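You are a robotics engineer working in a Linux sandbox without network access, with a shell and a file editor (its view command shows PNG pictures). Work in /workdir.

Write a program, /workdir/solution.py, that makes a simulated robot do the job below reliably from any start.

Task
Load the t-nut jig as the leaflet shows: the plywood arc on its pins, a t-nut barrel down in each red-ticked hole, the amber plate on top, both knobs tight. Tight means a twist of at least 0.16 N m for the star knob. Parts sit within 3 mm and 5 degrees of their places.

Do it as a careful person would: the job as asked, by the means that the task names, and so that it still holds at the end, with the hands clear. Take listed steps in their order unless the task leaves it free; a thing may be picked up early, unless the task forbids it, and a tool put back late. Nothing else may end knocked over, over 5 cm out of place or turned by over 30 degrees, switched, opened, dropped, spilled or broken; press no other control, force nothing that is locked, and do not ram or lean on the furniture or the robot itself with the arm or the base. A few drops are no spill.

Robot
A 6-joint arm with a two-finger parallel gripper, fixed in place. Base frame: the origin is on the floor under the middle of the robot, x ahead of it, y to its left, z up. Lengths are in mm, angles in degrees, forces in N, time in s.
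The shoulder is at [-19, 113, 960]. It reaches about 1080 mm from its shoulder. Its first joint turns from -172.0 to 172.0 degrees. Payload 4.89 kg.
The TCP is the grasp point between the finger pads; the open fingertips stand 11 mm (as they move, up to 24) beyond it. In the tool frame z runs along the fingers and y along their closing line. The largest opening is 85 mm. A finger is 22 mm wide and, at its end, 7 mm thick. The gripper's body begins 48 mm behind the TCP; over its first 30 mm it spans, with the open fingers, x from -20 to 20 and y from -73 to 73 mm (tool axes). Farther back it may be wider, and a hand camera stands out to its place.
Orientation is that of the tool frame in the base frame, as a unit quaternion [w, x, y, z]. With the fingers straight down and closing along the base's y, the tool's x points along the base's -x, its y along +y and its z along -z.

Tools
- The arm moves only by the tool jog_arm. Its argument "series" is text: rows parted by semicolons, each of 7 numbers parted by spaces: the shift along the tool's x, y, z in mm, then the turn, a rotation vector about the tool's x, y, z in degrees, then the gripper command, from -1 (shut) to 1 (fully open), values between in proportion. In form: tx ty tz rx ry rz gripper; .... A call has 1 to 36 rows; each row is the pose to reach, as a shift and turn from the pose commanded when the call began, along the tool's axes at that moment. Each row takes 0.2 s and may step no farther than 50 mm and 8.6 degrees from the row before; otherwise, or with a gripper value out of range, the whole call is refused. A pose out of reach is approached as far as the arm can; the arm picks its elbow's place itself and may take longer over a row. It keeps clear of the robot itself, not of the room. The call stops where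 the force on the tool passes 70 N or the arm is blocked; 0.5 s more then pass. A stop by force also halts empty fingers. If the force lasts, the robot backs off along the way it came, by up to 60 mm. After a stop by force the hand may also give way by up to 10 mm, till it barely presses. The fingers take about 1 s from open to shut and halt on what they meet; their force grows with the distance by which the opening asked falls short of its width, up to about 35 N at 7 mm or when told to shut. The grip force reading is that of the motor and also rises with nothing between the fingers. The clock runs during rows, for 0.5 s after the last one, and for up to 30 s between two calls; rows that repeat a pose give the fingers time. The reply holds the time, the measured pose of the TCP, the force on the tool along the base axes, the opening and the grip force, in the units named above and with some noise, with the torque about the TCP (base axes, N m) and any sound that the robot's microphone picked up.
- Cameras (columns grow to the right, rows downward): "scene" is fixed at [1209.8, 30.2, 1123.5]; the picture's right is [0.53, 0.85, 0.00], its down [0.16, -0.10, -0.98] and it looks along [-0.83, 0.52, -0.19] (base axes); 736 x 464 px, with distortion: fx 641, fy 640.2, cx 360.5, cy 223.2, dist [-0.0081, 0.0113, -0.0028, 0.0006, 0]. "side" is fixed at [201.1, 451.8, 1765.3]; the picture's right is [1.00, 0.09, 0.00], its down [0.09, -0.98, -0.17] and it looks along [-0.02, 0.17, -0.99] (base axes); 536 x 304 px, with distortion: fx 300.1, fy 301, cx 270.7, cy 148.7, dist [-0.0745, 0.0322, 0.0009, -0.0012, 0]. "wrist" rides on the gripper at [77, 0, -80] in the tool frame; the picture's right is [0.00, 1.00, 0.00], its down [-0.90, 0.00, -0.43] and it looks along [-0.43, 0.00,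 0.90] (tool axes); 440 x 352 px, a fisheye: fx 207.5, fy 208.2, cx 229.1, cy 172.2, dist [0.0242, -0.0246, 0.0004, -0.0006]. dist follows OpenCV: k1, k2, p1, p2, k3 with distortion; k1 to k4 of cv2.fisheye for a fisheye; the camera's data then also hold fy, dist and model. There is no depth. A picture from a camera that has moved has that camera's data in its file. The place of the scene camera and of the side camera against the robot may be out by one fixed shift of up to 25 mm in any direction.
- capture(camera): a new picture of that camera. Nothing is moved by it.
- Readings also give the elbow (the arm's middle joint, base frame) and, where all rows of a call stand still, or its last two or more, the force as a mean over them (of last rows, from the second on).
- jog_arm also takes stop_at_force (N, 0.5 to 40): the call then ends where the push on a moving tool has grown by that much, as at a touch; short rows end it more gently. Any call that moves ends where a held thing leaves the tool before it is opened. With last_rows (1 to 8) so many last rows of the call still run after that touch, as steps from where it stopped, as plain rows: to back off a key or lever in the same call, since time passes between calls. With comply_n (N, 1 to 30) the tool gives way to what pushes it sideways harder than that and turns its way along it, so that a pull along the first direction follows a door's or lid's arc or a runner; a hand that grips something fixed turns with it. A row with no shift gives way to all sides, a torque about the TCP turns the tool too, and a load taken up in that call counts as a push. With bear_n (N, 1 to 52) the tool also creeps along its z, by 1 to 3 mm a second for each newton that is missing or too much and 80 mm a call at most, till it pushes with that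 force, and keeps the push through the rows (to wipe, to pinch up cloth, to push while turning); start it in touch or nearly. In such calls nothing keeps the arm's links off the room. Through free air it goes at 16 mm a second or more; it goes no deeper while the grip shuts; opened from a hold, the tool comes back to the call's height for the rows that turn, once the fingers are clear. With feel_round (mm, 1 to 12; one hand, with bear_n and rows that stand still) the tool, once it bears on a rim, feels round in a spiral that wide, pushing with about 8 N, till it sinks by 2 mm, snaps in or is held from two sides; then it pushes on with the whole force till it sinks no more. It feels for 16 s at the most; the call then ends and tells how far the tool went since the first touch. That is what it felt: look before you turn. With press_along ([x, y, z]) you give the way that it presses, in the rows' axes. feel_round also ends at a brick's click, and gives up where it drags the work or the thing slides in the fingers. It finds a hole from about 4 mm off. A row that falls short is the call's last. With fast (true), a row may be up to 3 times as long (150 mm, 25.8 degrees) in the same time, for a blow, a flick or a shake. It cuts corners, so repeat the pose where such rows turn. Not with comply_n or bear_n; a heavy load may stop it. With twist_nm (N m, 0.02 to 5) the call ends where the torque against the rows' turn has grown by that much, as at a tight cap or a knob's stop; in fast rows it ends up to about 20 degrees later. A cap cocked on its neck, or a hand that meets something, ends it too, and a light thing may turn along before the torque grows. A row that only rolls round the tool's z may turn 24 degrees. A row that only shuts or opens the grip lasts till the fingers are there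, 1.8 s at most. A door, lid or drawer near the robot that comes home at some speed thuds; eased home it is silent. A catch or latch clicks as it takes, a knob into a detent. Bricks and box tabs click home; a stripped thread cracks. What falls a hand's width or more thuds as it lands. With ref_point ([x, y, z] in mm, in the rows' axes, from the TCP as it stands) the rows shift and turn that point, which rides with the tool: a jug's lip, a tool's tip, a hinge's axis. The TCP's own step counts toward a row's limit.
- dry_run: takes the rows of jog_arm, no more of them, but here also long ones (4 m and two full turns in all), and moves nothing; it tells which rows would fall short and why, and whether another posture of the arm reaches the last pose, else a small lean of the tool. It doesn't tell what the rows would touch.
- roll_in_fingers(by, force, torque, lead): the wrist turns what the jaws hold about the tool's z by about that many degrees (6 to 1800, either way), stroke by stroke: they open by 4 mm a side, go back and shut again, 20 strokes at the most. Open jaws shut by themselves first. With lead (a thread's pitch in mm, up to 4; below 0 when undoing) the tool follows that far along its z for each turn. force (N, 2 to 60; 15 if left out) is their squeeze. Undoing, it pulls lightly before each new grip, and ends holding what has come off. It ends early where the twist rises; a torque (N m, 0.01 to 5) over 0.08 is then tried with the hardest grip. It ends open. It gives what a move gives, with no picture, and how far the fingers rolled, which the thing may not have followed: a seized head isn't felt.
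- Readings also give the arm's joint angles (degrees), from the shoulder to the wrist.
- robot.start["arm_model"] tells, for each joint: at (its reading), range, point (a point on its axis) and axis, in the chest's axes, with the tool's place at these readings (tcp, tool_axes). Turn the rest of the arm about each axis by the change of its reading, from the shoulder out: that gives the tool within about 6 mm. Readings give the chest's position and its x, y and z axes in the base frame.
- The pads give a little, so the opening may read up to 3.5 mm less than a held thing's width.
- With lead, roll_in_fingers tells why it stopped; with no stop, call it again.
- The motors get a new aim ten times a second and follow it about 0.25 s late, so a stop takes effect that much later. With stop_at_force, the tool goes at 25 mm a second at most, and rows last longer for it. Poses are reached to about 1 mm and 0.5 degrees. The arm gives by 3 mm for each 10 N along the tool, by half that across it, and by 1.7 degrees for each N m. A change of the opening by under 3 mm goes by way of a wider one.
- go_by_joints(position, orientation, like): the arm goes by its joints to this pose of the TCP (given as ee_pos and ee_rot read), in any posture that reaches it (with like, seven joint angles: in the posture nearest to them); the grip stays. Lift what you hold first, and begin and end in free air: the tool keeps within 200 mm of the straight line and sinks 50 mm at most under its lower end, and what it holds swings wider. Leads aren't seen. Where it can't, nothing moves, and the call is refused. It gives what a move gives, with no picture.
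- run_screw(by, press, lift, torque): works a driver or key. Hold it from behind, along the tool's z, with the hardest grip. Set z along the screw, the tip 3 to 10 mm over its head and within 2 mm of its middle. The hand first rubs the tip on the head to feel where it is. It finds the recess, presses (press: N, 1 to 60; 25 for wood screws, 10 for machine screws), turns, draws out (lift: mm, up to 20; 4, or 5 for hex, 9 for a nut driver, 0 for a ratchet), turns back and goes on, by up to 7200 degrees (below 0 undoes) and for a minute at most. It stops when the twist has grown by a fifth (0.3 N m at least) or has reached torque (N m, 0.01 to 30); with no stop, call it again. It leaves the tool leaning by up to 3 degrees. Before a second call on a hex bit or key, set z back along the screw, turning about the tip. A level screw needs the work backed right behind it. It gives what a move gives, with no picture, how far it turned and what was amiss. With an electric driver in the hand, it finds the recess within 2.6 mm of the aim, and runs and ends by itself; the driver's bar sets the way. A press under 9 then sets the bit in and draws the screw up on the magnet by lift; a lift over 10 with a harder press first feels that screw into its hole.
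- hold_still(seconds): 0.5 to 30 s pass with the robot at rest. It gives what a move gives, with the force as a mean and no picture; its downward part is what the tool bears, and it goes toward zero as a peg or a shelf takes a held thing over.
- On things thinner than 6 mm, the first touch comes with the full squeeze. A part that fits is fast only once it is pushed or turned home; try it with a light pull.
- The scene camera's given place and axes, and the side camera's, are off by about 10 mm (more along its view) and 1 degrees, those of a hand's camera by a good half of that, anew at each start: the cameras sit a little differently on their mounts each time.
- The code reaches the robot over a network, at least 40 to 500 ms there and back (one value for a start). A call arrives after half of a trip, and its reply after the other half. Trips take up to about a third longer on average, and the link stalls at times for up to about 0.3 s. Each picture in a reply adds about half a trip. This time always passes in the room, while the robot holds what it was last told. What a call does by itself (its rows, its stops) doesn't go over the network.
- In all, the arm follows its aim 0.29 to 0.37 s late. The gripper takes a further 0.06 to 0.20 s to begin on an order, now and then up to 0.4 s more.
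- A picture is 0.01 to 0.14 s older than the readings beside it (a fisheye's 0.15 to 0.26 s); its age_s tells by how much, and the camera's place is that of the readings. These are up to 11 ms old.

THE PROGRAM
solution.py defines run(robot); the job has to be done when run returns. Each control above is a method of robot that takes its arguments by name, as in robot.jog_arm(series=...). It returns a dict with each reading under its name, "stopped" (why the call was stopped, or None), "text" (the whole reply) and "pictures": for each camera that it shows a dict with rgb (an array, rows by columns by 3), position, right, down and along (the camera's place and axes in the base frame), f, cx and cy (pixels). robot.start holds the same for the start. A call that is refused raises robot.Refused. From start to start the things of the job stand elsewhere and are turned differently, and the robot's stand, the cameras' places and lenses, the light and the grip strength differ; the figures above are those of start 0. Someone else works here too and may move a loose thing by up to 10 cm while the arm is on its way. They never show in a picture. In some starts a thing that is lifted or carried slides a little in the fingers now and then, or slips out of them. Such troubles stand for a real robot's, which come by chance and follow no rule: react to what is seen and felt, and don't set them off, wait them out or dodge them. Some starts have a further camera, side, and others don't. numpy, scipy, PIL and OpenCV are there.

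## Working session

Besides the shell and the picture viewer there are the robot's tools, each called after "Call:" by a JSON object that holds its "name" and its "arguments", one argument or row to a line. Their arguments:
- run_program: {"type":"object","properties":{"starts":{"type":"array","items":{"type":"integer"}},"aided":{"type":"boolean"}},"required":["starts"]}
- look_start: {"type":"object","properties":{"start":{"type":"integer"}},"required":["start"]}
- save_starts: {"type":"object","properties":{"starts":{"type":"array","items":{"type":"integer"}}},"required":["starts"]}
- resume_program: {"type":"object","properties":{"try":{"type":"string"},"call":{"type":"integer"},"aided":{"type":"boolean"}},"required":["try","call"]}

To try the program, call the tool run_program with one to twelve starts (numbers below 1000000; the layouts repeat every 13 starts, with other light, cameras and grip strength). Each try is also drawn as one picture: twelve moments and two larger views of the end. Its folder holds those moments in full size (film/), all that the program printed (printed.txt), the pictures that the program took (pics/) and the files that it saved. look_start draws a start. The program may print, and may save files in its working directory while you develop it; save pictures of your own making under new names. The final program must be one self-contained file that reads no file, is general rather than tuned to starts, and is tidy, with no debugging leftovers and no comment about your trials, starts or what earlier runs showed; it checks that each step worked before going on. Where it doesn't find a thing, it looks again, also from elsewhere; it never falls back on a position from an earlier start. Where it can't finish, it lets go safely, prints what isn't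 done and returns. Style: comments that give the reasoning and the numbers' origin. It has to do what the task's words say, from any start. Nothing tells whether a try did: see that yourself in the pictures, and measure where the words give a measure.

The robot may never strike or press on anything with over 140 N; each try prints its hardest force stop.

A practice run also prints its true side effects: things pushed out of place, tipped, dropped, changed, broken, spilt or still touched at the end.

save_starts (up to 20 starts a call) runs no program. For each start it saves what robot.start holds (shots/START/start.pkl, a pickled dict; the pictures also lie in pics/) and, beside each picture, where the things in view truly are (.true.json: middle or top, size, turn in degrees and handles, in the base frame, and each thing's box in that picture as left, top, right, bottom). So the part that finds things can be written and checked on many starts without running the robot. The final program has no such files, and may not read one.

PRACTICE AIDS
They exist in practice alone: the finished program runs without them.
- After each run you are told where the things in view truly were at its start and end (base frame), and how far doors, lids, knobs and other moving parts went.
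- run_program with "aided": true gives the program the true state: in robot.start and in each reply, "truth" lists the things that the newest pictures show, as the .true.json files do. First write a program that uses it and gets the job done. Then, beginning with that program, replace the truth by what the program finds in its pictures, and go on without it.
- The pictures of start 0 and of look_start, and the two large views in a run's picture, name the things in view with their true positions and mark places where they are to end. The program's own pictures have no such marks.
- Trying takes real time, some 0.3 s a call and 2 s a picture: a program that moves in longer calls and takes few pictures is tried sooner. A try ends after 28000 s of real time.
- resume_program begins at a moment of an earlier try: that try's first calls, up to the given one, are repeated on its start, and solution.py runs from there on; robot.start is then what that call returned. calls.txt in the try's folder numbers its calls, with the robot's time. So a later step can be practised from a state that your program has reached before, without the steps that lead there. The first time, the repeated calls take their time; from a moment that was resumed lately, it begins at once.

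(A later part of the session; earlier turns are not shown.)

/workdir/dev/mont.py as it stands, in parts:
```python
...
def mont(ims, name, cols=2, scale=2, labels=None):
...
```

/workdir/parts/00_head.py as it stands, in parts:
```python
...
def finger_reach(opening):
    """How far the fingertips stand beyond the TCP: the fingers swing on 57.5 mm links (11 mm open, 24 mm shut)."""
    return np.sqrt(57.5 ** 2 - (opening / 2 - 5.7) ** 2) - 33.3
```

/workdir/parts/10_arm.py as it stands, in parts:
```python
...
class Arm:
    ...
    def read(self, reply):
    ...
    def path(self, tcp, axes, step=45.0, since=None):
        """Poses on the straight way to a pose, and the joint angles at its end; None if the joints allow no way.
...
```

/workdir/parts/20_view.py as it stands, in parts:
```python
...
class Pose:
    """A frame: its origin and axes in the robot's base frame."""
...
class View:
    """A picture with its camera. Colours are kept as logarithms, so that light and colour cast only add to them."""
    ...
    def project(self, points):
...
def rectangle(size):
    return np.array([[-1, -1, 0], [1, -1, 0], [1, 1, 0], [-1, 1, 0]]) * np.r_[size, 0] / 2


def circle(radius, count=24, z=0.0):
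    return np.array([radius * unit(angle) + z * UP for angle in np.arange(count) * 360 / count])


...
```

```bash
cd /workdir; cat parts/20_view.py dev/testlib.py dev/t1.py dev/mont.py
```

```text
# ------------------------------------------------------------------------------------------------ pictures

class Pose:
    """A frame: its origin and axes in the robot's base frame."""

    def __init__(self, origin, axes=None):
        self.origin = np.array(origin, float)
        self.axes = np.eye(3) if axes is None else axes

    @property
    def yaw(self):
        return heading(self.axes[:, 0])

    def __call__(self, points):
        return np.asarray(points, float) @ self.axes.T + self.origin

    def local(self, points):
        return (np.asarray(points, float) - self.origin) @ self.axes

    def times(self, other):
        return Pose(self(other.origin), self.axes @ other.axes)

    def inverse(self):
        return Pose(-self.origin @ self.axes, self.axes.T)

    def nudged(self, change):
        """Shifted by change[:3] (mm) and turned by change[3:] (degrees), along its own axes."""
        return Pose(self(change[:3]), self.axes @ from_rotvec(change[3:]))


def level(origin, yaw):
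    return Pose(origin, turn('z', yaw))


class View:
    """A picture with its camera. Colours are kept as logarithms, so that light and colour cast only add to them."""

    def __init__(self, picture, mount=np.zeros(6)):
        u, _, vt = np.linalg.svd(np.column_stack([picture['right'], picture['down'], picture['along']]))
        self.given = Pose(picture['position'], u @ vt)
        self.camera = self.given.nudged(mount)
        self.focal = np.array([picture['f'], picture.get('fy', picture['f'])])
        self.centre = np.array([picture['cx'], picture['cy']])
        self.dist = np.r_[picture.get('dist', []), np.zeros(5)]
        self.fisheye = picture.get('model') == 'fisheye'
        rgb = np.asarray(picture['rgb'])[..., :3].astype(np.float32)
        self.colour = np.log(rgb + 8)
        rows, columns = np.indices(rgb.shape[:2])
        self.usable = np.ones(rgb.shape[:2], np.float32)
        if self.fisheye:    # its image circle ends about 1.08 focal lengths from the middle
            self.usable[np.hypot(columns - self.centre[0], rows - self.centre[1]) > 1.03 * self.focal[0]] = 0

    def project(self, points):
        q, k = self.camera.local(points), self.dist
        if self.fisheye:
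            r = np.hypot(q[..., 0], q[..., 1]) + 1e-9
            angle = np.minimum(np.arctan2(r, q[..., 2]), 1.5)
            a = angle ** 2
            bent = angle * (1 + a * (k[0] + a * (k[1] + a * (k[2] + a * k[3]))))
            return q[..., :2] * (bent / r)[..., None] * self.focal + self.centre
        depth = np.maximum(q[..., 2], 1.0)
        x, y = np.clip(q[..., 0] / depth, -1.5, 1.5), np.clip(q[..., 1] / depth, -1.5, 1.5)
        a = x * x + y * y
        gain = 1 + a * (k[0] + a * (k[1] + a * k[4]))
        return np.stack([x * gain + 2 * k[2] * x * y + k[3] * (a + 2 * x * x),
                         y * gain + 2 * k[3] * x * y + k[2] * (a + 2 * y * y)], -1) * self.focal + self.centre

    def sample(self, points):
        """The colours at which these points appear, and whether they are in sight."""
        pixels = self.project(points)
        return pick(self.colour, pixels), pick(self.usable, pixels) > 0.99


def pick(image, pixels):
    """The image's values at an array of pixel places, zero outside it."""
    flat = pixels.reshape(-1, 2).astype(np.float32)
    padded = np.vstack([flat, np.zeros((-len(flat) % 512, 2), np.float32)]).reshape(-1, 512, 2)
    values = cv2.remap(image, padded, None, cv2.INTER_LINEAR)
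    return values.reshape((-1,) + image.shape[2:])[:len(flat)].reshape(pixels.shape[:-1] + image.shape[2:])


def warmth(colour):
    return colour[..., 0] - colour[..., 2]


def redness(colour):
    return colour[..., 0] - colour[..., 1]


def greenness(colour):
    return colour[..., 1] - (colour[..., 0] + colour[..., 2]) / 2


def ramp(value, low, high):
    return np.clip((value - low) / (high - low), 0, 1)


class Grid:
    """A raster in the x-y plane of a frame; rows run along y."""

    def __init__(self, frame, xs, ys, cell):
        self.frame, self.cell, self.low = frame, cell, np.array([xs[0], ys[0]], float)
        self.x, self.y = np.meshgrid(np.arange(xs[0], xs[1] + cell / 2, cell), np.arange(ys[0], ys[1] + cell / 2, cell))

    def points(self, z=0.0):
        return self.frame(np.stack([self.x, self.y, np.full(self.x.shape, z)], -1))

    def place(self, row, column, z=0.0):
        return self.frame([*(self.low + self.cell * np.array([column, row])), z])

    def cells(self, points):
        """Column and row of these points."""
        return (self.frame.local(points)[..., :2] - self.low) / self.cell

    def mask(self, outline, grow=0.0):
        mask = np.zeros(self.x.shape, np.uint8)
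        corners = [np.round(self.cells(outline) * 16).astype(np.int32)]
        cv2.fillPoly(mask, corners, 1, shift=4)
        if grow > 0:
            cv2.polylines(mask, corners, True, 1, int(round(2 * grow / self.cell)), shift=4)
        return mask > 0

    def match(self, image, outline, period, rim=10.0, step=4.0):
        """Where a shape stands out most from the rim round it: the contrast and the shape's pose."""
        reach = self.cell * np.ceil((np.linalg.norm(outline[:, :2], axis=1).max() + rim) / self.cell)
        stencil = Grid(Pose([0, 0, 0]), (-reach, reach), (-reach, reach), self.cell)
        best = (-np.inf, None)
        for yaw in np.arange(0, period, step):
            turned = level([0, 0, 0], yaw)(outline)
            inside = stencil.mask(turned)
            around = stencil.mask(turned, rim) & ~inside
            kernel = (inside / inside.sum() - around / around.sum()).astype(np.float32)
            contrast = cv2.filter2D(image.astype(np.float32), -1, kernel, borderType=cv2.BORDER_REPLICATE)
            row, column = np.unravel_index(contrast.argmax(), contrast.shape)
            if contrast[row, column] > best[0]:
                best = (float(contrast[row, column]), level(self.place(row, column), self.frame.yaw + yaw))
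        return best


def rectangle(size):
    return np.array([[-1, -1, 0], [1, -1, 0], [1, 1, 0], [-1, 1, 0]]) * np.r_[size, 0] / 2


def circle(radius, count=24, z=0.0):
    return np.array([radius * unit(angle) + z * UP for angle in np.arange(count) * 360 / count])


def spot_base(view, around, reach, cell):
    """The best match for the jig's base in a picture: the largest step in redness on the bench is its red-brown top."""
    grid = Grid(Pose(at_height(around, BENCH_GUESS + BASE_TOP)), (-reach, reach), (-reach, reach), cell)
    colour, seen = view.sample(grid.points())
    red = redness(colour)
    if not seen.any():
        return 0.0, None
    red = np.where(seen, red, np.median(red[seen]))
    return grid.match(np.clip(red - np.median(red), -0.3, 0.6), rectangle(BASE_SIZE), 180, rim=20, step=cell)
import pickle, time
np.set_printoptions(suppress=True,linewidth=170,precision=2)
LOG=[]
def show(a,tag):
    r=a.reply; print(tag,a.tcp,'F',r['contact_force'],r['ft_torque'],'w',r['gripper_width'],r['finger_force'],'t',r['t'],(r['stopped'] or '')[:60],[(k,v) for k,v in r.items() if 'sound' in k or 'hear' in k])
def shot(a,tag,name=None,near=None,cam='wrist'):
    r=a.robot.capture(camera=cam)
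    LOG.append(dict(tag=tag,p=a.tcp.copy(),R=a.axes.copy(),cam=cam,pic=r['pictures'][cam],w=a.width,truth=r.get('truth')))
    pickle.dump(LOG,open('log.pkl','wb'))
    out=[]
    for t in r.get('truth',[]):
        if name and name in t['name'] and (near is None or apart(t['centre'],near)<25): print('    true',len(LOG)-1,tag,t['centre'],t['yaw'],t['tilt']); out.append(t)
    return out
B=np.array([150.2,760.68,0])
def hole(col,k):
    a=np.radians(22.5*col); r=119.1+12.67*k
    return B+[r*np.sin(a),r*np.cos(a)-119.1,0]
def run(robot):
    T=time.time()
    a=Arm(robot); D=hand_pose
    def fine(p,R):
        s='   fine %s %s'%(a.tcp-p-[0,0,8],rotvec(R.T@a.axes))
        for dz in (4,2,0):
            a.ease(p+[0,0,dz],R); s+=' | %s %s'%(a.tcp-p-[0,0,dz],rotvec(R.T@a.axes))
        print(s)
    n=unit(95.5); g=np.array([-3.93,591.57,0])+19*n
    a.move(g+[0,0,900],D(5.5)); a.move(g+[0,0,790],opening=72); a.move(g+[0,0,769.8],step=10); fine(g+[0,0,761.8],D(5.5))
    a.grip(0); show(a,'grip'); 
    a.move(g+[0,0,850],step=20,settle=True); shot(a,'arc lift','arc')
    t=B+[0,19,0]
    a.move(t+[0,0,850],D(0)); a.move(t+[0,0,761.8+18+15+8]); fine(t+[0,0,761.8+18+15],D(0)); shot(a,'arc over','arc')
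    a.ease(t+[0,0,761.8+18-1],D(0),step=2,comply_n=3,stop_at_force=12); show(a,'down'); shot(a,'arc down','arc')
    a.grip(70); a.move(a.aim+[0,0,80],step=20,settle=True); shot(a,'arc left','arc')
    for nut,yaw,(c,k) in (([-25,679],0,(0,3)),([108,621],-90,(0,1)),([102,555],0,(1,0))):
        p=np.array(nut+[0.]); a.move(p+[0,0,860],D(yaw),opening=32); a.move(p+[0,0,783]); fine(p+[0,0,775],D(yaw))
        a.grip(0); show(a,'grip'); a.move(p+[0,0,860],step=20,settle=True); shot(a,'nut lift','t-nut',p)
        h=hole(c,k); R=D(-90-22.5*c); a.move(h+[0,0,860],R); a.move(h+[0,0,775+33+10]); fine(h+[0,0,775+33+2],R); shot(a,'nut over','t-nut',h)
        a.ease(h+[0,0,775+33-12],R,step=1.5,comply_n=2,stop_at_force=8); show(a,'down'); shot(a,'nut down','t-nut',h)
        a.grip(30); a.move(a.aim+[0,0,60],step=20,settle=True); shot(a,'nut left','t-nut',h)
    p=np.array([301,565,0.]); a.move(p+[0,0,870],D(-3),opening=72); a.move(p+[0,0,769.5]); fine(p+[0,0,761.5],D(-3)); a.grip(0); show(a,'grip'); shot(a,'plate grip','plate')
    a.move(p+[0,0,880],step=20,settle=True); shot(a,'plate lift','plate')
    t=B+[0,12,0]; a.move(t+[0,0,880],D(0)); a.move(t+[0,0,761.5+60+11]); fine(t+[0,0,761.5+63],D(0)); shot(a,'plate over','plate')
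    a.ease(t+[0,0,761.5+33],D(0),step=2,comply_n=3,stop_at_force=12); show(a,'down'); shot(a,'plate down','plate')
    a.grip(70); a.move(a.aim+[0,0,80],step=20,settle=True); shot(a,'plate left','plate')
    p=np.array([192,645,0.]); a.move(p+[0,0,880],D(-135),opening=48); a.move(p+[0,0,785]); fine(p+[0,0,777],D(-135)); a.grip(0); show(a,'grip')
    a.move(p+[0,0,880],step=20,settle=True); shot(a,'knob lift','knob',p)
    t=B+[116,12,0]; a.move(t+[0,0,880],D(-90)); a.move(t+[0,0,777+60+11]); fine(t+[0,0,777+63],D(-90)); shot(a,'knob over','knob',t)
    a.ease(t+[0,0,777+45],D(-90),step=1.5,comply_n=3,stop_at_force=8); show(a,'down'); shot(a,'knob down','knob',t)
    print('real',time.time()-T)
    for k in range(5):
        r=a.read(robot.roll_in_fingers(by=1800,force=20,torque=0.3,lead=1.25)); show(a,'rolled'); print(r['text'].split('chest axes')[1][52:]); shot(a,'knob rolled','knob',t)
        if r['stopped']: break
    print('real',time.time()-T)
import pickle, cv2, numpy as np, sys
def mont(ims, name, cols=2, scale=2, labels=None):
    out=[]
    for i,im in enumerate(ims):
        im=cv2.resize(np.ascontiguousarray(im),None,fx=scale,fy=scale,interpolation=cv2.INTER_CUBIC)
        if labels is not None: cv2.putText(im,str(labels[i]),(5,20),0,0.6,(0,255,255),2)
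        out.append(im)
    h=max(o.shape[0] for o in out); w=max(o.shape[1] for o in out)
    out=[cv2.copyMakeBorder(o,0,h-o.shape[0],0,w-o.shape[1],0) for o in out]
    while len(out)%cols: out.append(out[0]*0)
    cv2.imwrite(name,np.vstack([np.hstack(out[i:i+cols]) for i in range(0,len(out),cols)]))
if __name__=='__main__':
    L=pickle.load(open(sys.argv[1],'rb'))
    idx=[int(i) for i in sys.argv[3].split(',')]
    mont([L[i]['pic']['rgb'][:,:,::-1] for i in idx],sys.argv[2],int(sys.argv[4]),float(sys.argv[5]),[f"{i} {L[i]['tag']}" for i in idx])
```

```bash
cd /workdir; cat dev/vis0.py; ls start0 start0/pics shots/0 shots/0/pics; python3 -c "
import json
for t in json.load(open('shots/0/pics/000_side.true.json')): print(t)
" 2>&1 | head -40; python3 dev/mont.py runs/004_start0/log.pkl v/m.png 0,1,2,3,4,5,6,7,8 3 1.3
```

```text
import numpy as np, cv2, pickle
from scipy.spatial.transform import Rotation as Rot
class View:
    def __init__(s,pic,corr=np.zeros(6)):
        s.rgb=pic['rgb']; s.pic=pic
        s.C0=np.array(pic['position'],float)
        A=np.column_stack([pic['right'],pic['down'],pic['along']]).astype(float)
        u,_,vt=np.linalg.svd(A); s.A0=u@vt
        s.f=np.array([pic['f'],pic.get('fy',pic['f'])]); s.c=np.array([pic['cx'],pic['cy']]); s.k=np.array(pic.get('dist',[0]*5),float)
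        s.fish=pic.get('model')=='fisheye'; s.set(corr)
    def set(s,corr):
        s.C=s.C0+s.A0@corr[:3]; s.A=s.A0@Rot.from_rotvec(np.radians(corr[3:6])).as_matrix(); return s
    def project(s,P):
        q=(np.asarray(P,float)-s.C)@s.A
        if s.fish:
            r=np.hypot(q[...,0],q[...,1])+1e-9; t=np.arctan2(r,q[...,2]); t2=t*t; k=s.k
            d=t*(1+t2*(k[0]+t2*(k[1]+t2*(k[2]+t2*k[3]))))
            return q[...,:2]*(d/r)[...,None]*s.f+s.c
        x=q[...,0]/q[...,2]; y=q[...,1]/q[...,2]; r2=x*x+y*y; k=s.k
        g=1+r2*(k[0]+r2*(k[1]+r2*k[4]))
        return np.stack([x*g+2*k[2]*x*y+k[3]*(r2+2*x*x),y*g+k[2]*(r2+2*y*y)+2*k[3]*x*y],-1)*s.f+s.c
    def ray(s,px):
        m=(np.asarray(px,float)-s.c)/s.f; d=np.hypot(m[...,0],m[...,1])+1e-9; t=d.copy(); k=s.k
        for _ in range(12):
            t2=t*t; t=d/(1+t2*(k[0]+t2*(k[1]+t2*(k[2]+t2*k[3]))))
        q=np.concatenate([m*(np.sin(t)/d)[...,None],np.cos(t)[...,None]],-1)
        return q@s.A.T
    def on(s,px,z):
        r=s.ray(px); return s.C+r*((z-s.C[2])/r[...,2])[...,None]
    def ortho(s,cx,cy,z,w,h,res,yaw=0,interp=cv2.INTER_CUBIC):
        u=(np.arange(int(w/res))+.5)*res-w/2; v=h/2-(np.arange(int(h/res))+.5)*res
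        U,V=np.meshgrid(u,v); c,sn=np.cos(np.radians(yaw)),np.sin(np.radians(yaw))
        P=np.stack([cx+c*U-sn*V,cy+sn*U+c*V,U*0+z],-1); px=s.project(P).astype(np.float32)
        return cv2.remap(s.rgb,px[...,0],px[...,1],interp),P
def virt(v,P,size=40,res=0.1):
    P=np.asarray(P,float)
    d=P-v.C; d/=np.linalg.norm(d); r=np.cross(d,[0,0,1.]); r/=np.linalg.norm(r); u=np.cross(r,d)
    g=(np.arange(int(size/res))+.5)*res-size/2; X,Y=np.meshgrid(g,-g)
    W=P+X[...,None]*r+Y[...,None]*u
    px=v.project(W).astype(np.float32)
    im=cv2.remap(v.rgb,px[...,0],px[...,1],cv2.INTER_CUBIC)[:,:,::-1].copy()
    D=np.linalg.norm(P-v.C)
    def pr(Q):
        q=Q-v.C; s=D/(q@d); return np.stack([(q@r*s+size/2)/res,(size/2-q@u*s)/res],-1)
    return im,pr,W
def ring(im,pr,c,r,col=(0,255,0),a=(1,0,0),b=(0,1,0)):
    t=np.linspace(0,2*np.pi,25); q=pr(np.array(c)+r*(np.cos(t)[:,None]*np.array(a)+np.sin(t)[:,None]*np.array(b)))
    for a in q: cv2.circle(im,tuple(int(round(x)) for x in a),1,col,-1)
def tri(rays):
    A=np.zeros((3,3)); b=np.zeros(3)
    for c,p in rays:
        d=(p-c)/np.linalg.norm(p-c); M=np.eye(3)-np.outer(d,d); A+=M; b+=M@c
    x=np.linalg.solve(A,b)
    return x,[float(np.linalg.norm(np.cross(x-c,(p-c)/np.linalg.norm(p-c))).round(2)) for c,p in rays]
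shots/0:
pics
start.pkl

shots/0/pics:
000_scene.json
000_scene.png
000_scene.true.json
000_side.json
000_side.png
000_side.true.json
000_wrist.json
000_wrist.png
000_wrist.true.json

start0:
pics

start0/pics:
000_scene.json
000_scene.png
000_side.json
000_side.png
000_wrist.json
000_wrist.png
time_s
things
```

View /workdir/v/m.png

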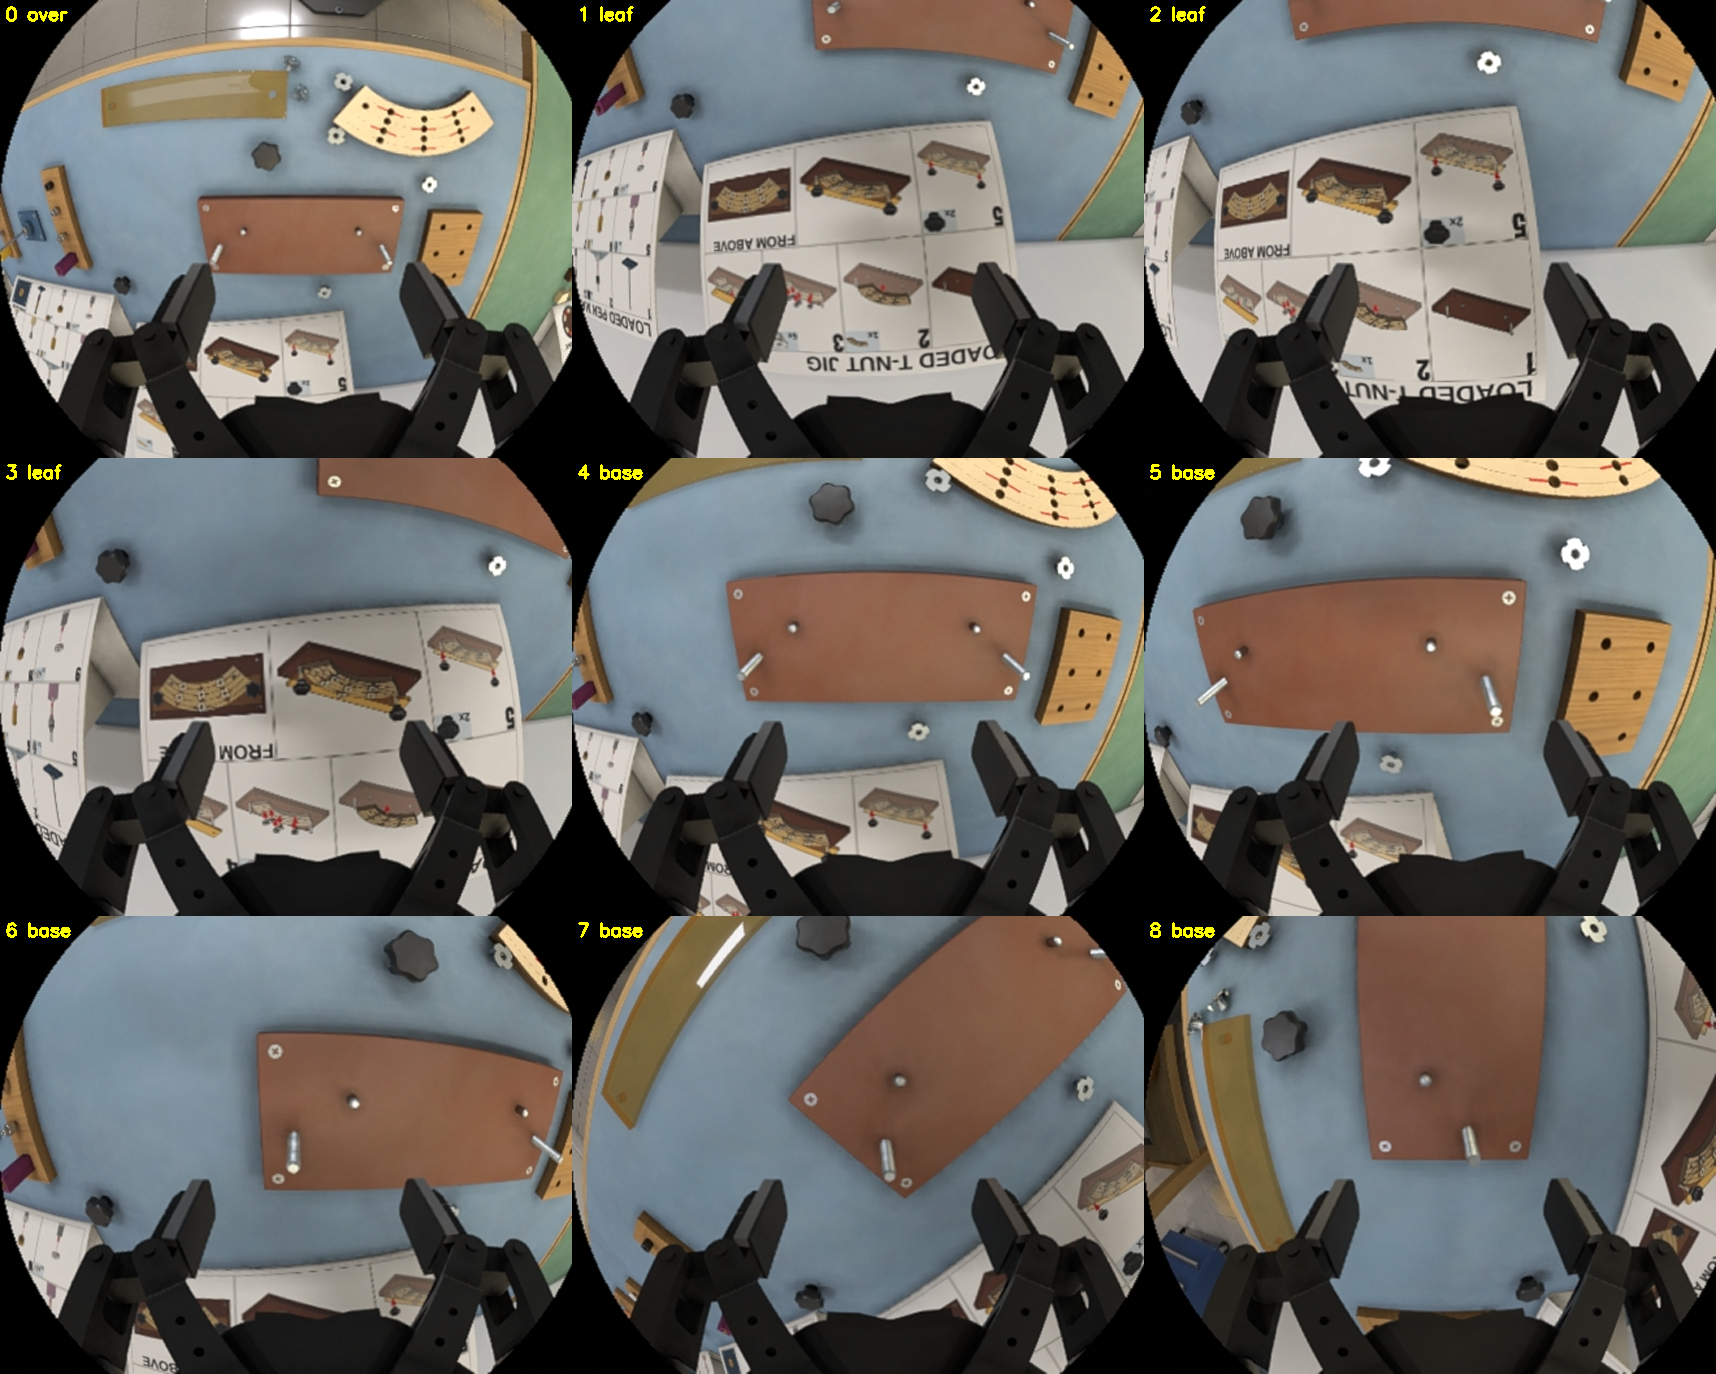

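View /workdir/start0/pics/000_scene.png

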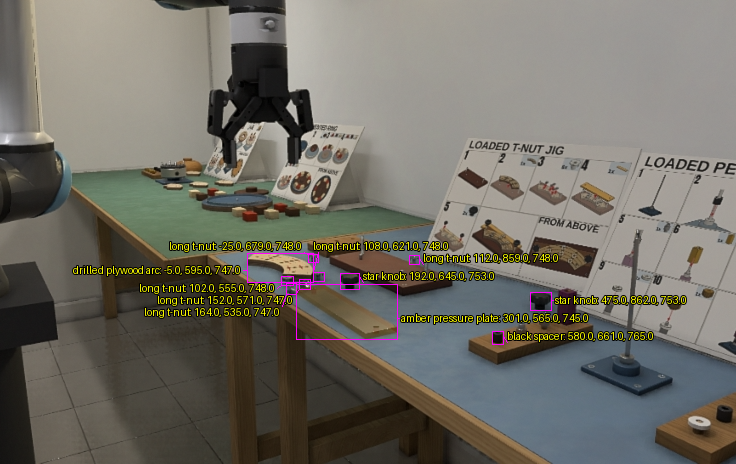

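```bash
cd /workdir; python3 -c "
import json
d=json.load(open('shots/0/pics/000_side.true.json'))
for t in d['things']: print(t)
"; python3 - <<'E'
import pickle
s=pickle.load(open('/workdir/shots/0/start.pkl','rb'))
print(s.keys()); print(s['arm_model'])
E
```

```text
{'name': 'drilled plywood arc', 'centre': [-5.0, 595.0, 747.0], 'size': [235.0, 90.0, 15.0], 'yaw': 5.0, 'tilt': 0, 'foot_top_z': [740.0, 755.0], 'box': [176, 138, 245, 164]}
{'name': 'long t-nut', 'centre': [152.0, 571.0, 747.0], 'size': [22.0, 22.0, 15.0], 'yaw': 85.0, 'tilt': 63, 'foot_top_z': [730.0, 764.0], 'box': [253, 160, 259, 166]}
{'name': 'long t-nut', 'centre': [102.0, 555.0, 748.0], 'size': [22.0, 22.0, 15.0], 'yaw': 55.0, 'tilt': 0, 'foot_top_z': [740.0, 755.0], 'box': [238, 162, 244, 168]}
{'name': 'long t-nut', 'centre': [108.0, 621.0, 748.0], 'size': [22.0, 22.0, 15.0], 'yaw': 160.0, 'tilt': 0, 'foot_top_z': [740.0, 755.0], 'box': [242, 143, 248, 149]}
{'name': 'long t-nut', 'centre': [164.0, 535.0, 747.0], 'size': [22.0, 22.0, 15.0], 'yaw': 126.0, 'tilt': 62, 'foot_top_z': [729.0, 764.0], 'box': [255, 171, 261, 177]}
{'name': 'long t-nut', 'centre': [-25.0, 679.0, 748.0], 'size': [22.0, 22.0, 15.0], 'yaw': 130.0, 'tilt': 0, 'foot_top_z': [740.0, 755.0], 'box': [205, 122, 211, 129]}
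{'name': 'long t-nut', 'centre': [112.0, 859.0, 748.0], 'size': [22.0, 22.0, 15.0], 'yaw': -41.0, 'tilt': 0, 'foot_top_z': [740.0, 755.0], 'box': [250, 77, 255, 83]}
{'name': 'amber pressure plate', 'centre': [301.0, 565.0, 745.0], 'size': [266.0, 58.0, 10.0], 'yaw': 177.0, 'tilt': 0, 'foot_top_z': [740.0, 750.0], 'box': [260, 154, 340, 182]}
{'name': 'star knob', 'centre': [475.0, 862.0, 753.0], 'size': [35.0, 35.0, 26.0], 'yaw': -97.0, 'tilt': 0, 'foot_top_z': [740.0, 766.0], 'box': [350, 82, 360, 93]}
{'name': 'star knob', 'centre': [192.0, 645.0, 753.0], 'size': [35.0, 35.0, 26.0], 'yaw': 15.0, 'tilt': 0, 'foot_top_z': [740.0, 766.0], 'box': [265, 135, 275, 146]}
{'name': 'black spacer', 'centre': [580.0, 661.0, 765.0], 'size': [15.0, 15.0, 14.0], 'yaw': 0.0, 'tilt': 0, 'foot_top_z': [758.0, 772.0], 'box': [381, 144, 387, 149]}
dict_keys(['stopped', 'text', 't', 'ee_pos', 'ee_rot', 'contact_force', 'ft_torque', 'gripper_width', 'finger_force', 'joint angles', 'elbow', 'chest position', 'chest axes', 'pictures', 'arm_model'])
{'at': [34.92, 2.48, 0.0, 105.24, 107.71, 90.0, 34.9], 'range': [[-170.0, 170.0], [-95.0, 112.0], [0.0, 0.0], [2.0, 164.0], [-66.0, 273.0], [-170.0, 170.0], [-175.0, 175.0]], 'point': [[60.0, 0.0, 0.0], [-19.0, 113.2, 0.0], [-19.0, 113.2, 0.0], [71.0, 16.2, 424.6], [377.2, 230.0, 305.3], [304.5, 334.1, 305.3], [386.5, 391.4, 205.3]], 'axis': [[0.0, 0.0, 1.0], [-0.5724, 0.82, 0.0], [0.0, 0.0, 0.0], [-0.5724, 0.82, 0.0], [0.5724, -0.82, 0.0], [-0.82, -0.5724, 0.0], [-0.0001, 0.0, -1.0]], 'slides': [False, False, False, False, False, False, False], 'tcp': [386.5, 391.4, 63.3], 'tool_axes': [[-1.0, -0.0003, 0.0001], [-0.0003, 1.0, 0.0], [-0.0001, 0.0, -1.0]]}
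```

```bash
cd /workdir; cat > dev/lay.py <<'E'
import json, numpy as np, cv2, glob
B={0:(150,761,0),1:(715,425,135),2:(365,805,0),3:(800,50,90),4:(595,-540,45),5:(390,-758,0),6:(350,760,0),7:(196,757,0),8:(676,325,135),9:(295,715,0),10:(240,750,0),11:(670,394,135),12:(345,750,0)}
ims=[]
def things(s):
    out={}
    for f in glob.glob(f'shots/{s}/pics/*.true.json'):
        for t in json.load(open(f))['things']: out[(t['name'],tuple(t['centre']))]=t
    return list(out.values())
for L in range(13):
    x,y,yaw=B[L]
    c,s=np.cos(np.radians(yaw)),np.sin(np.radians(yaw))
    if -s*x+c*y<0: yaw+=180; c,s=-c,-s
    R=np.array([[c,-s],[s,c]])
    im=np.full((330,560,3),255,np.uint8); k=0.6
    P=lambda p:(int((p[0]+380)*k),int((220-p[1])*k))
    def box(cx,sz,a,col):
        r=np.array([[np.cos(a),-np.sin(a)],[np.sin(a),np.cos(a)]])
        cv2.polylines(im,[np.array([P(cx+r@(np.array(q)*sz/2)) for q in [(-1,-1),(1,-1),(1,1),(-1,1)]])],True,col,1)
    box(np.zeros(2),np.array([276,116]),0,(0,0,160)); box(np.array([-235,0]),np.array([96,136]),0,(0,140,200))
    n=0
    seen=set()
    for st in (L,L+13):
      for t in things(st):
        p=R.T@(np.array(t['centre'][:2])-[x,y]); a=np.radians(t['yaw']-yaw)
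        if st!=L: 
            cv2.circle(im,P(p),2,(255,0,255),-1); continue
        if 't-nut' in t['name']: cv2.circle(im,P(p),7,(0,0,255) if t['tilt']>10 else (90,90,90),1 if t['tilt']<100 else -1); n+=1
        elif 'knob' in t['name']: cv2.circle(im,P(p),10,(0,0,0),-1)
        else: box(p,np.array(t['size'][:2]),a,(0,160,160) if 'plate' in t['name'] else (0,160,0))
    cv2.putText(im,f'{L} n={n} robot at {(R.T@-np.array([x,y])).round()}',(5,15),0,.5,(0,0,0),1)
    cv2.rectangle(im,(0,0),(559,329),(0,0,0))
    ims.append(im)
while len(ims)%3: ims.append(ims[0]*0)
cv2.imwrite('v/lay.png',np.vstack([np.hstack(ims[i:i+3]) for i in range(0,len(ims),3)]))
E
python3 dev/lay.py
```

```text
(no output)
```

View /workdir/v/lay.png

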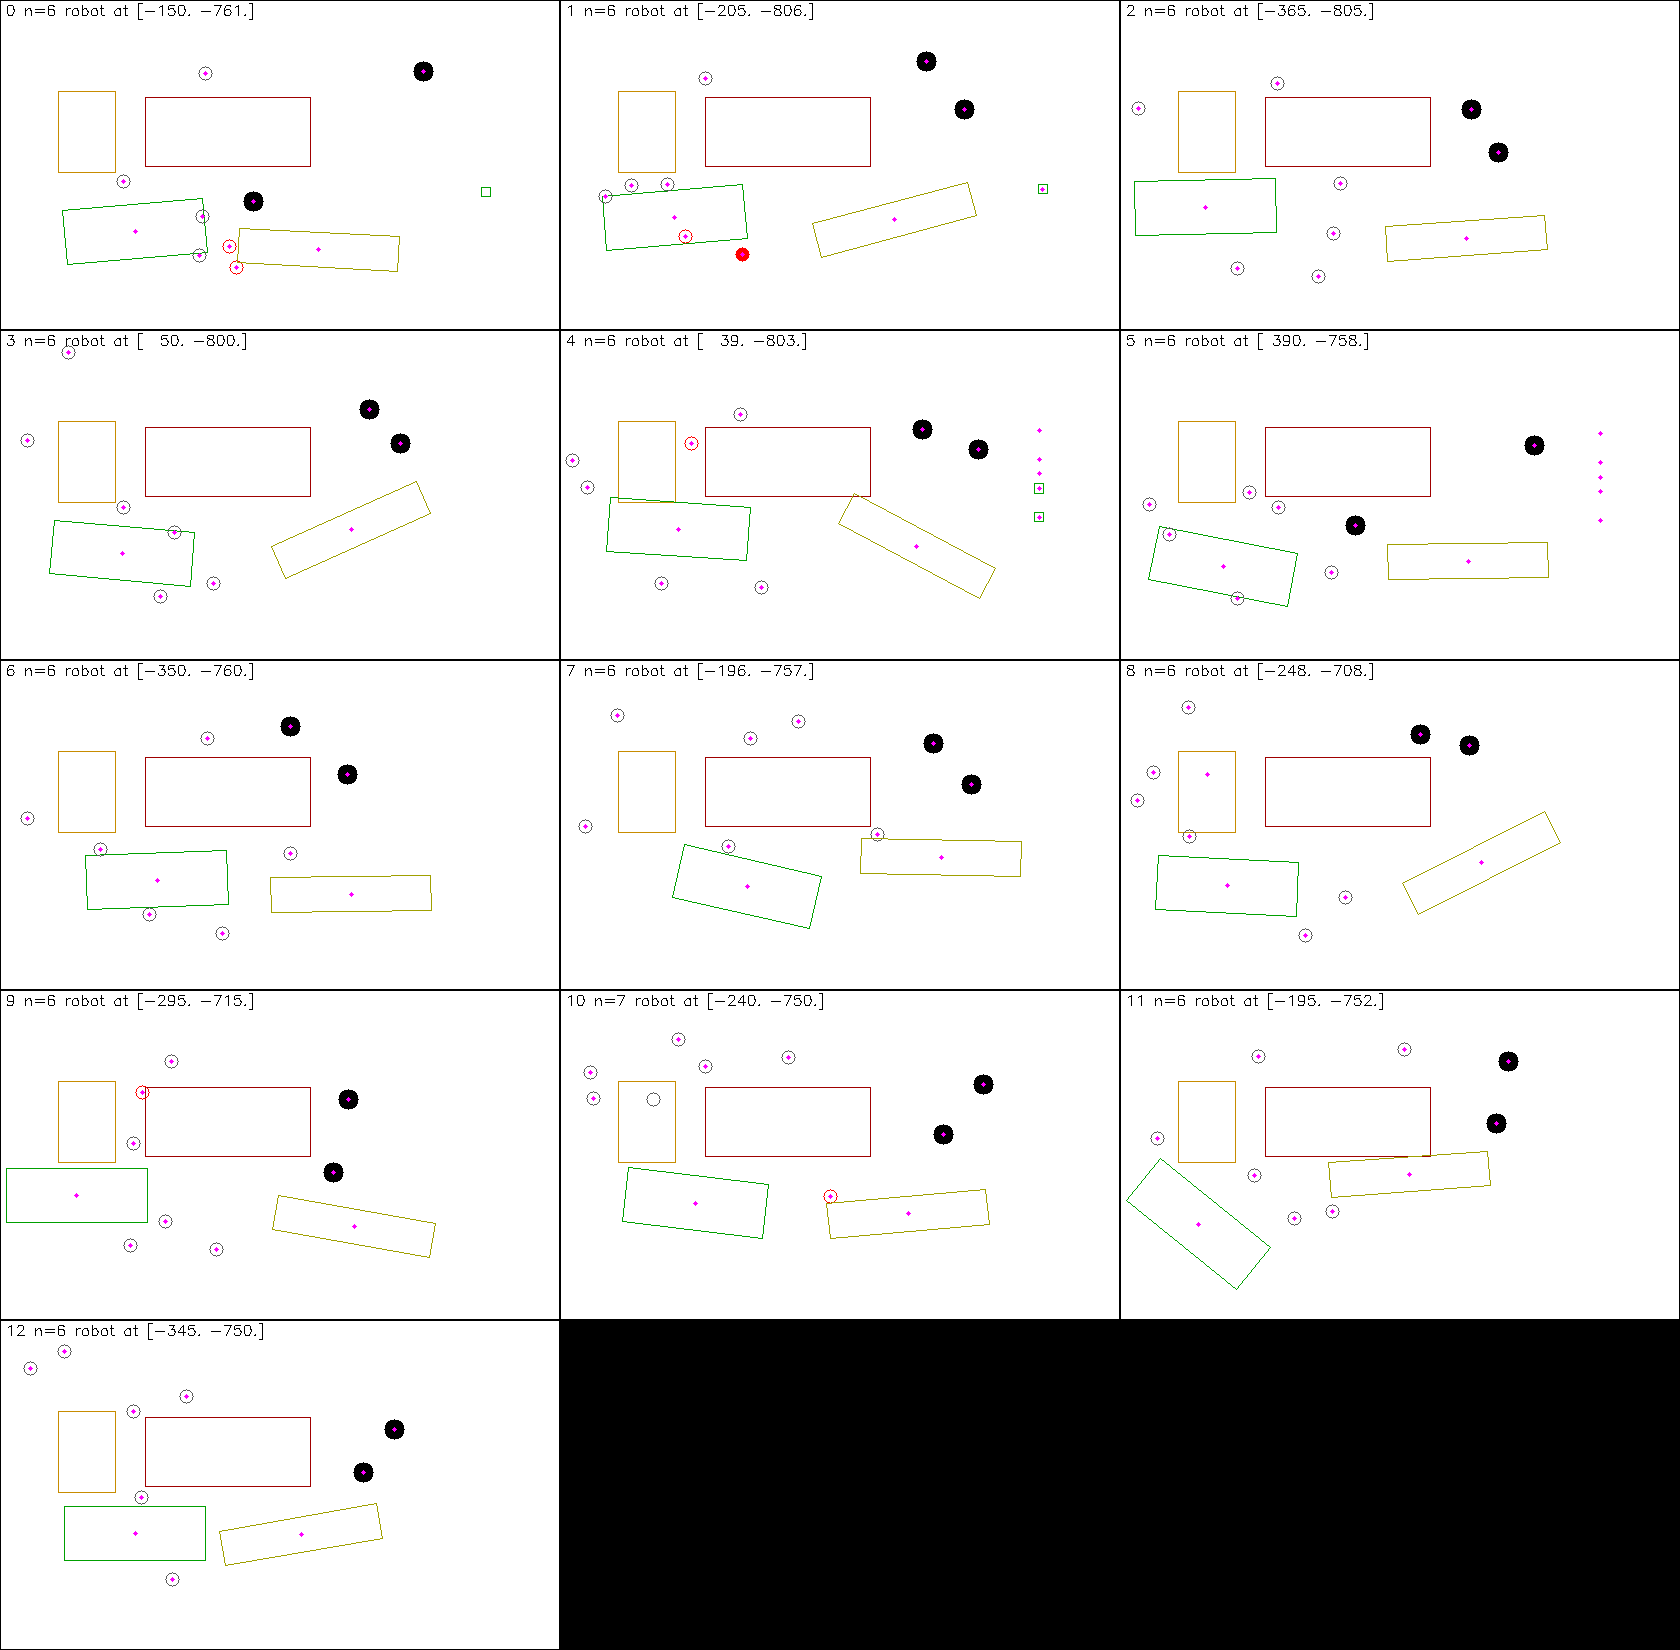

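```bash
cd /workdir; cat > dev/g.py <<'E'
import pickle,sys
src=''.join(open('parts/'+f).read() for f in ['00_head.py','05_parts.py','10_arm.py','20_view.py']); exec(src)
sys.path.insert(0,'dev'); from mont import mont
L=pickle.load(open('runs/010_start0/log.pkl','rb'))+pickle.load(open('runs/004_start0/log.pkl','rb'))
print([(i,l['tag'],l.get('w')) for i,l in enumerate(L)])
M=np.array([-4.68,3.99,0.46,-0.97,0.12,0.07])
def hand_boxes(w):
    r=finger_reach(w); h=w/2
    b=[((-11,11),(h,h+7.5),(r-38,r)),((-14,14),(h-2,h+30),(r-58,r-36)),((-20,20),(0,h+30),(-85,r-50))]
    return [np.array(list(itertools.product(x,s*np.array(y),z))) for x,y,z in b for s in (-1,1)]
ims=[]
for i in [0,4,7,21,19,33]:
    l=L[i]; v=View(l['pic'],M); im=(255*(l['pic']['rgb']/255.)**0.5).astype(np.uint8)[:,:,::-1]; im=cv2.resize(im,None,fx=2,fy=2)
    T=Pose(l['p'],l['R'])
    for b in hand_boxes(l.get('w',85)):
        pts=np.vstack([b]+[(p+q)/2 for p,q in itertools.combinations(b,2)])
        cv2.polylines(im,[cv2.convexHull((2*v.project(T(pts))+.5).astype(np.int32))],True,(0,255,0),1)
    ims.append(im[250:])
mont(ims,'v/m.png',2,1)
E
python3 dev/g.py
```

```text
[(0, 'arc lift', 62.3), (1, 'arc over', 62.3), (2, 'arc down', 62.3), (3, 'arc left', 70.8), (4, 'nut lift', 21.6), (5, 'nut over', 21.6), (6, 'nut down', 21.6), (7, 'nut left', 30.5), (8, 'nut lift', 21.3), (9, 'nut over', 21.3), (10, 'nut down', 21.3), (11, 'nut left', 30.3), (12, 'nut lift', 0.2), (13, 'nut over', 0.2), (14, 'nut down', 0.2), (15, 'nut left', 30.1), (16, 'plate grip', 57.9), (17, 'plate lift', 57.9), (18, 'plate over', 57.9), (19, 'plate down', 57.9), (20, 'plate left', 70.5), (21, 'knob lift', 34.8), (22, 'knob over', 34.8), (23, 'knob down', 34.8), (24, 'knob rolled', 51.6), (25, 'knob rolled', 51.6), (26, 'knob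 rolled', 51.6), (27, 'over', None), (28, 'leaf', None), (29, 'leaf', None), (30, 'leaf', None), (31, 'base', None), (32, 'base', None), (33, 'base', None), (34, 'base', None), (35, 'base', None), (36, 'base', None), (37, 'base', None), (38, 'base', None), (39, 'base', None), (40, 'arc', None), (41, 'arc', None), (42, 'arc', None), (43, 'nut', None), (44, 'nut', None), (45, 'nut', None), (46, 'knob', None), (47, 'plate', None), (48, 'plate', None)]
```

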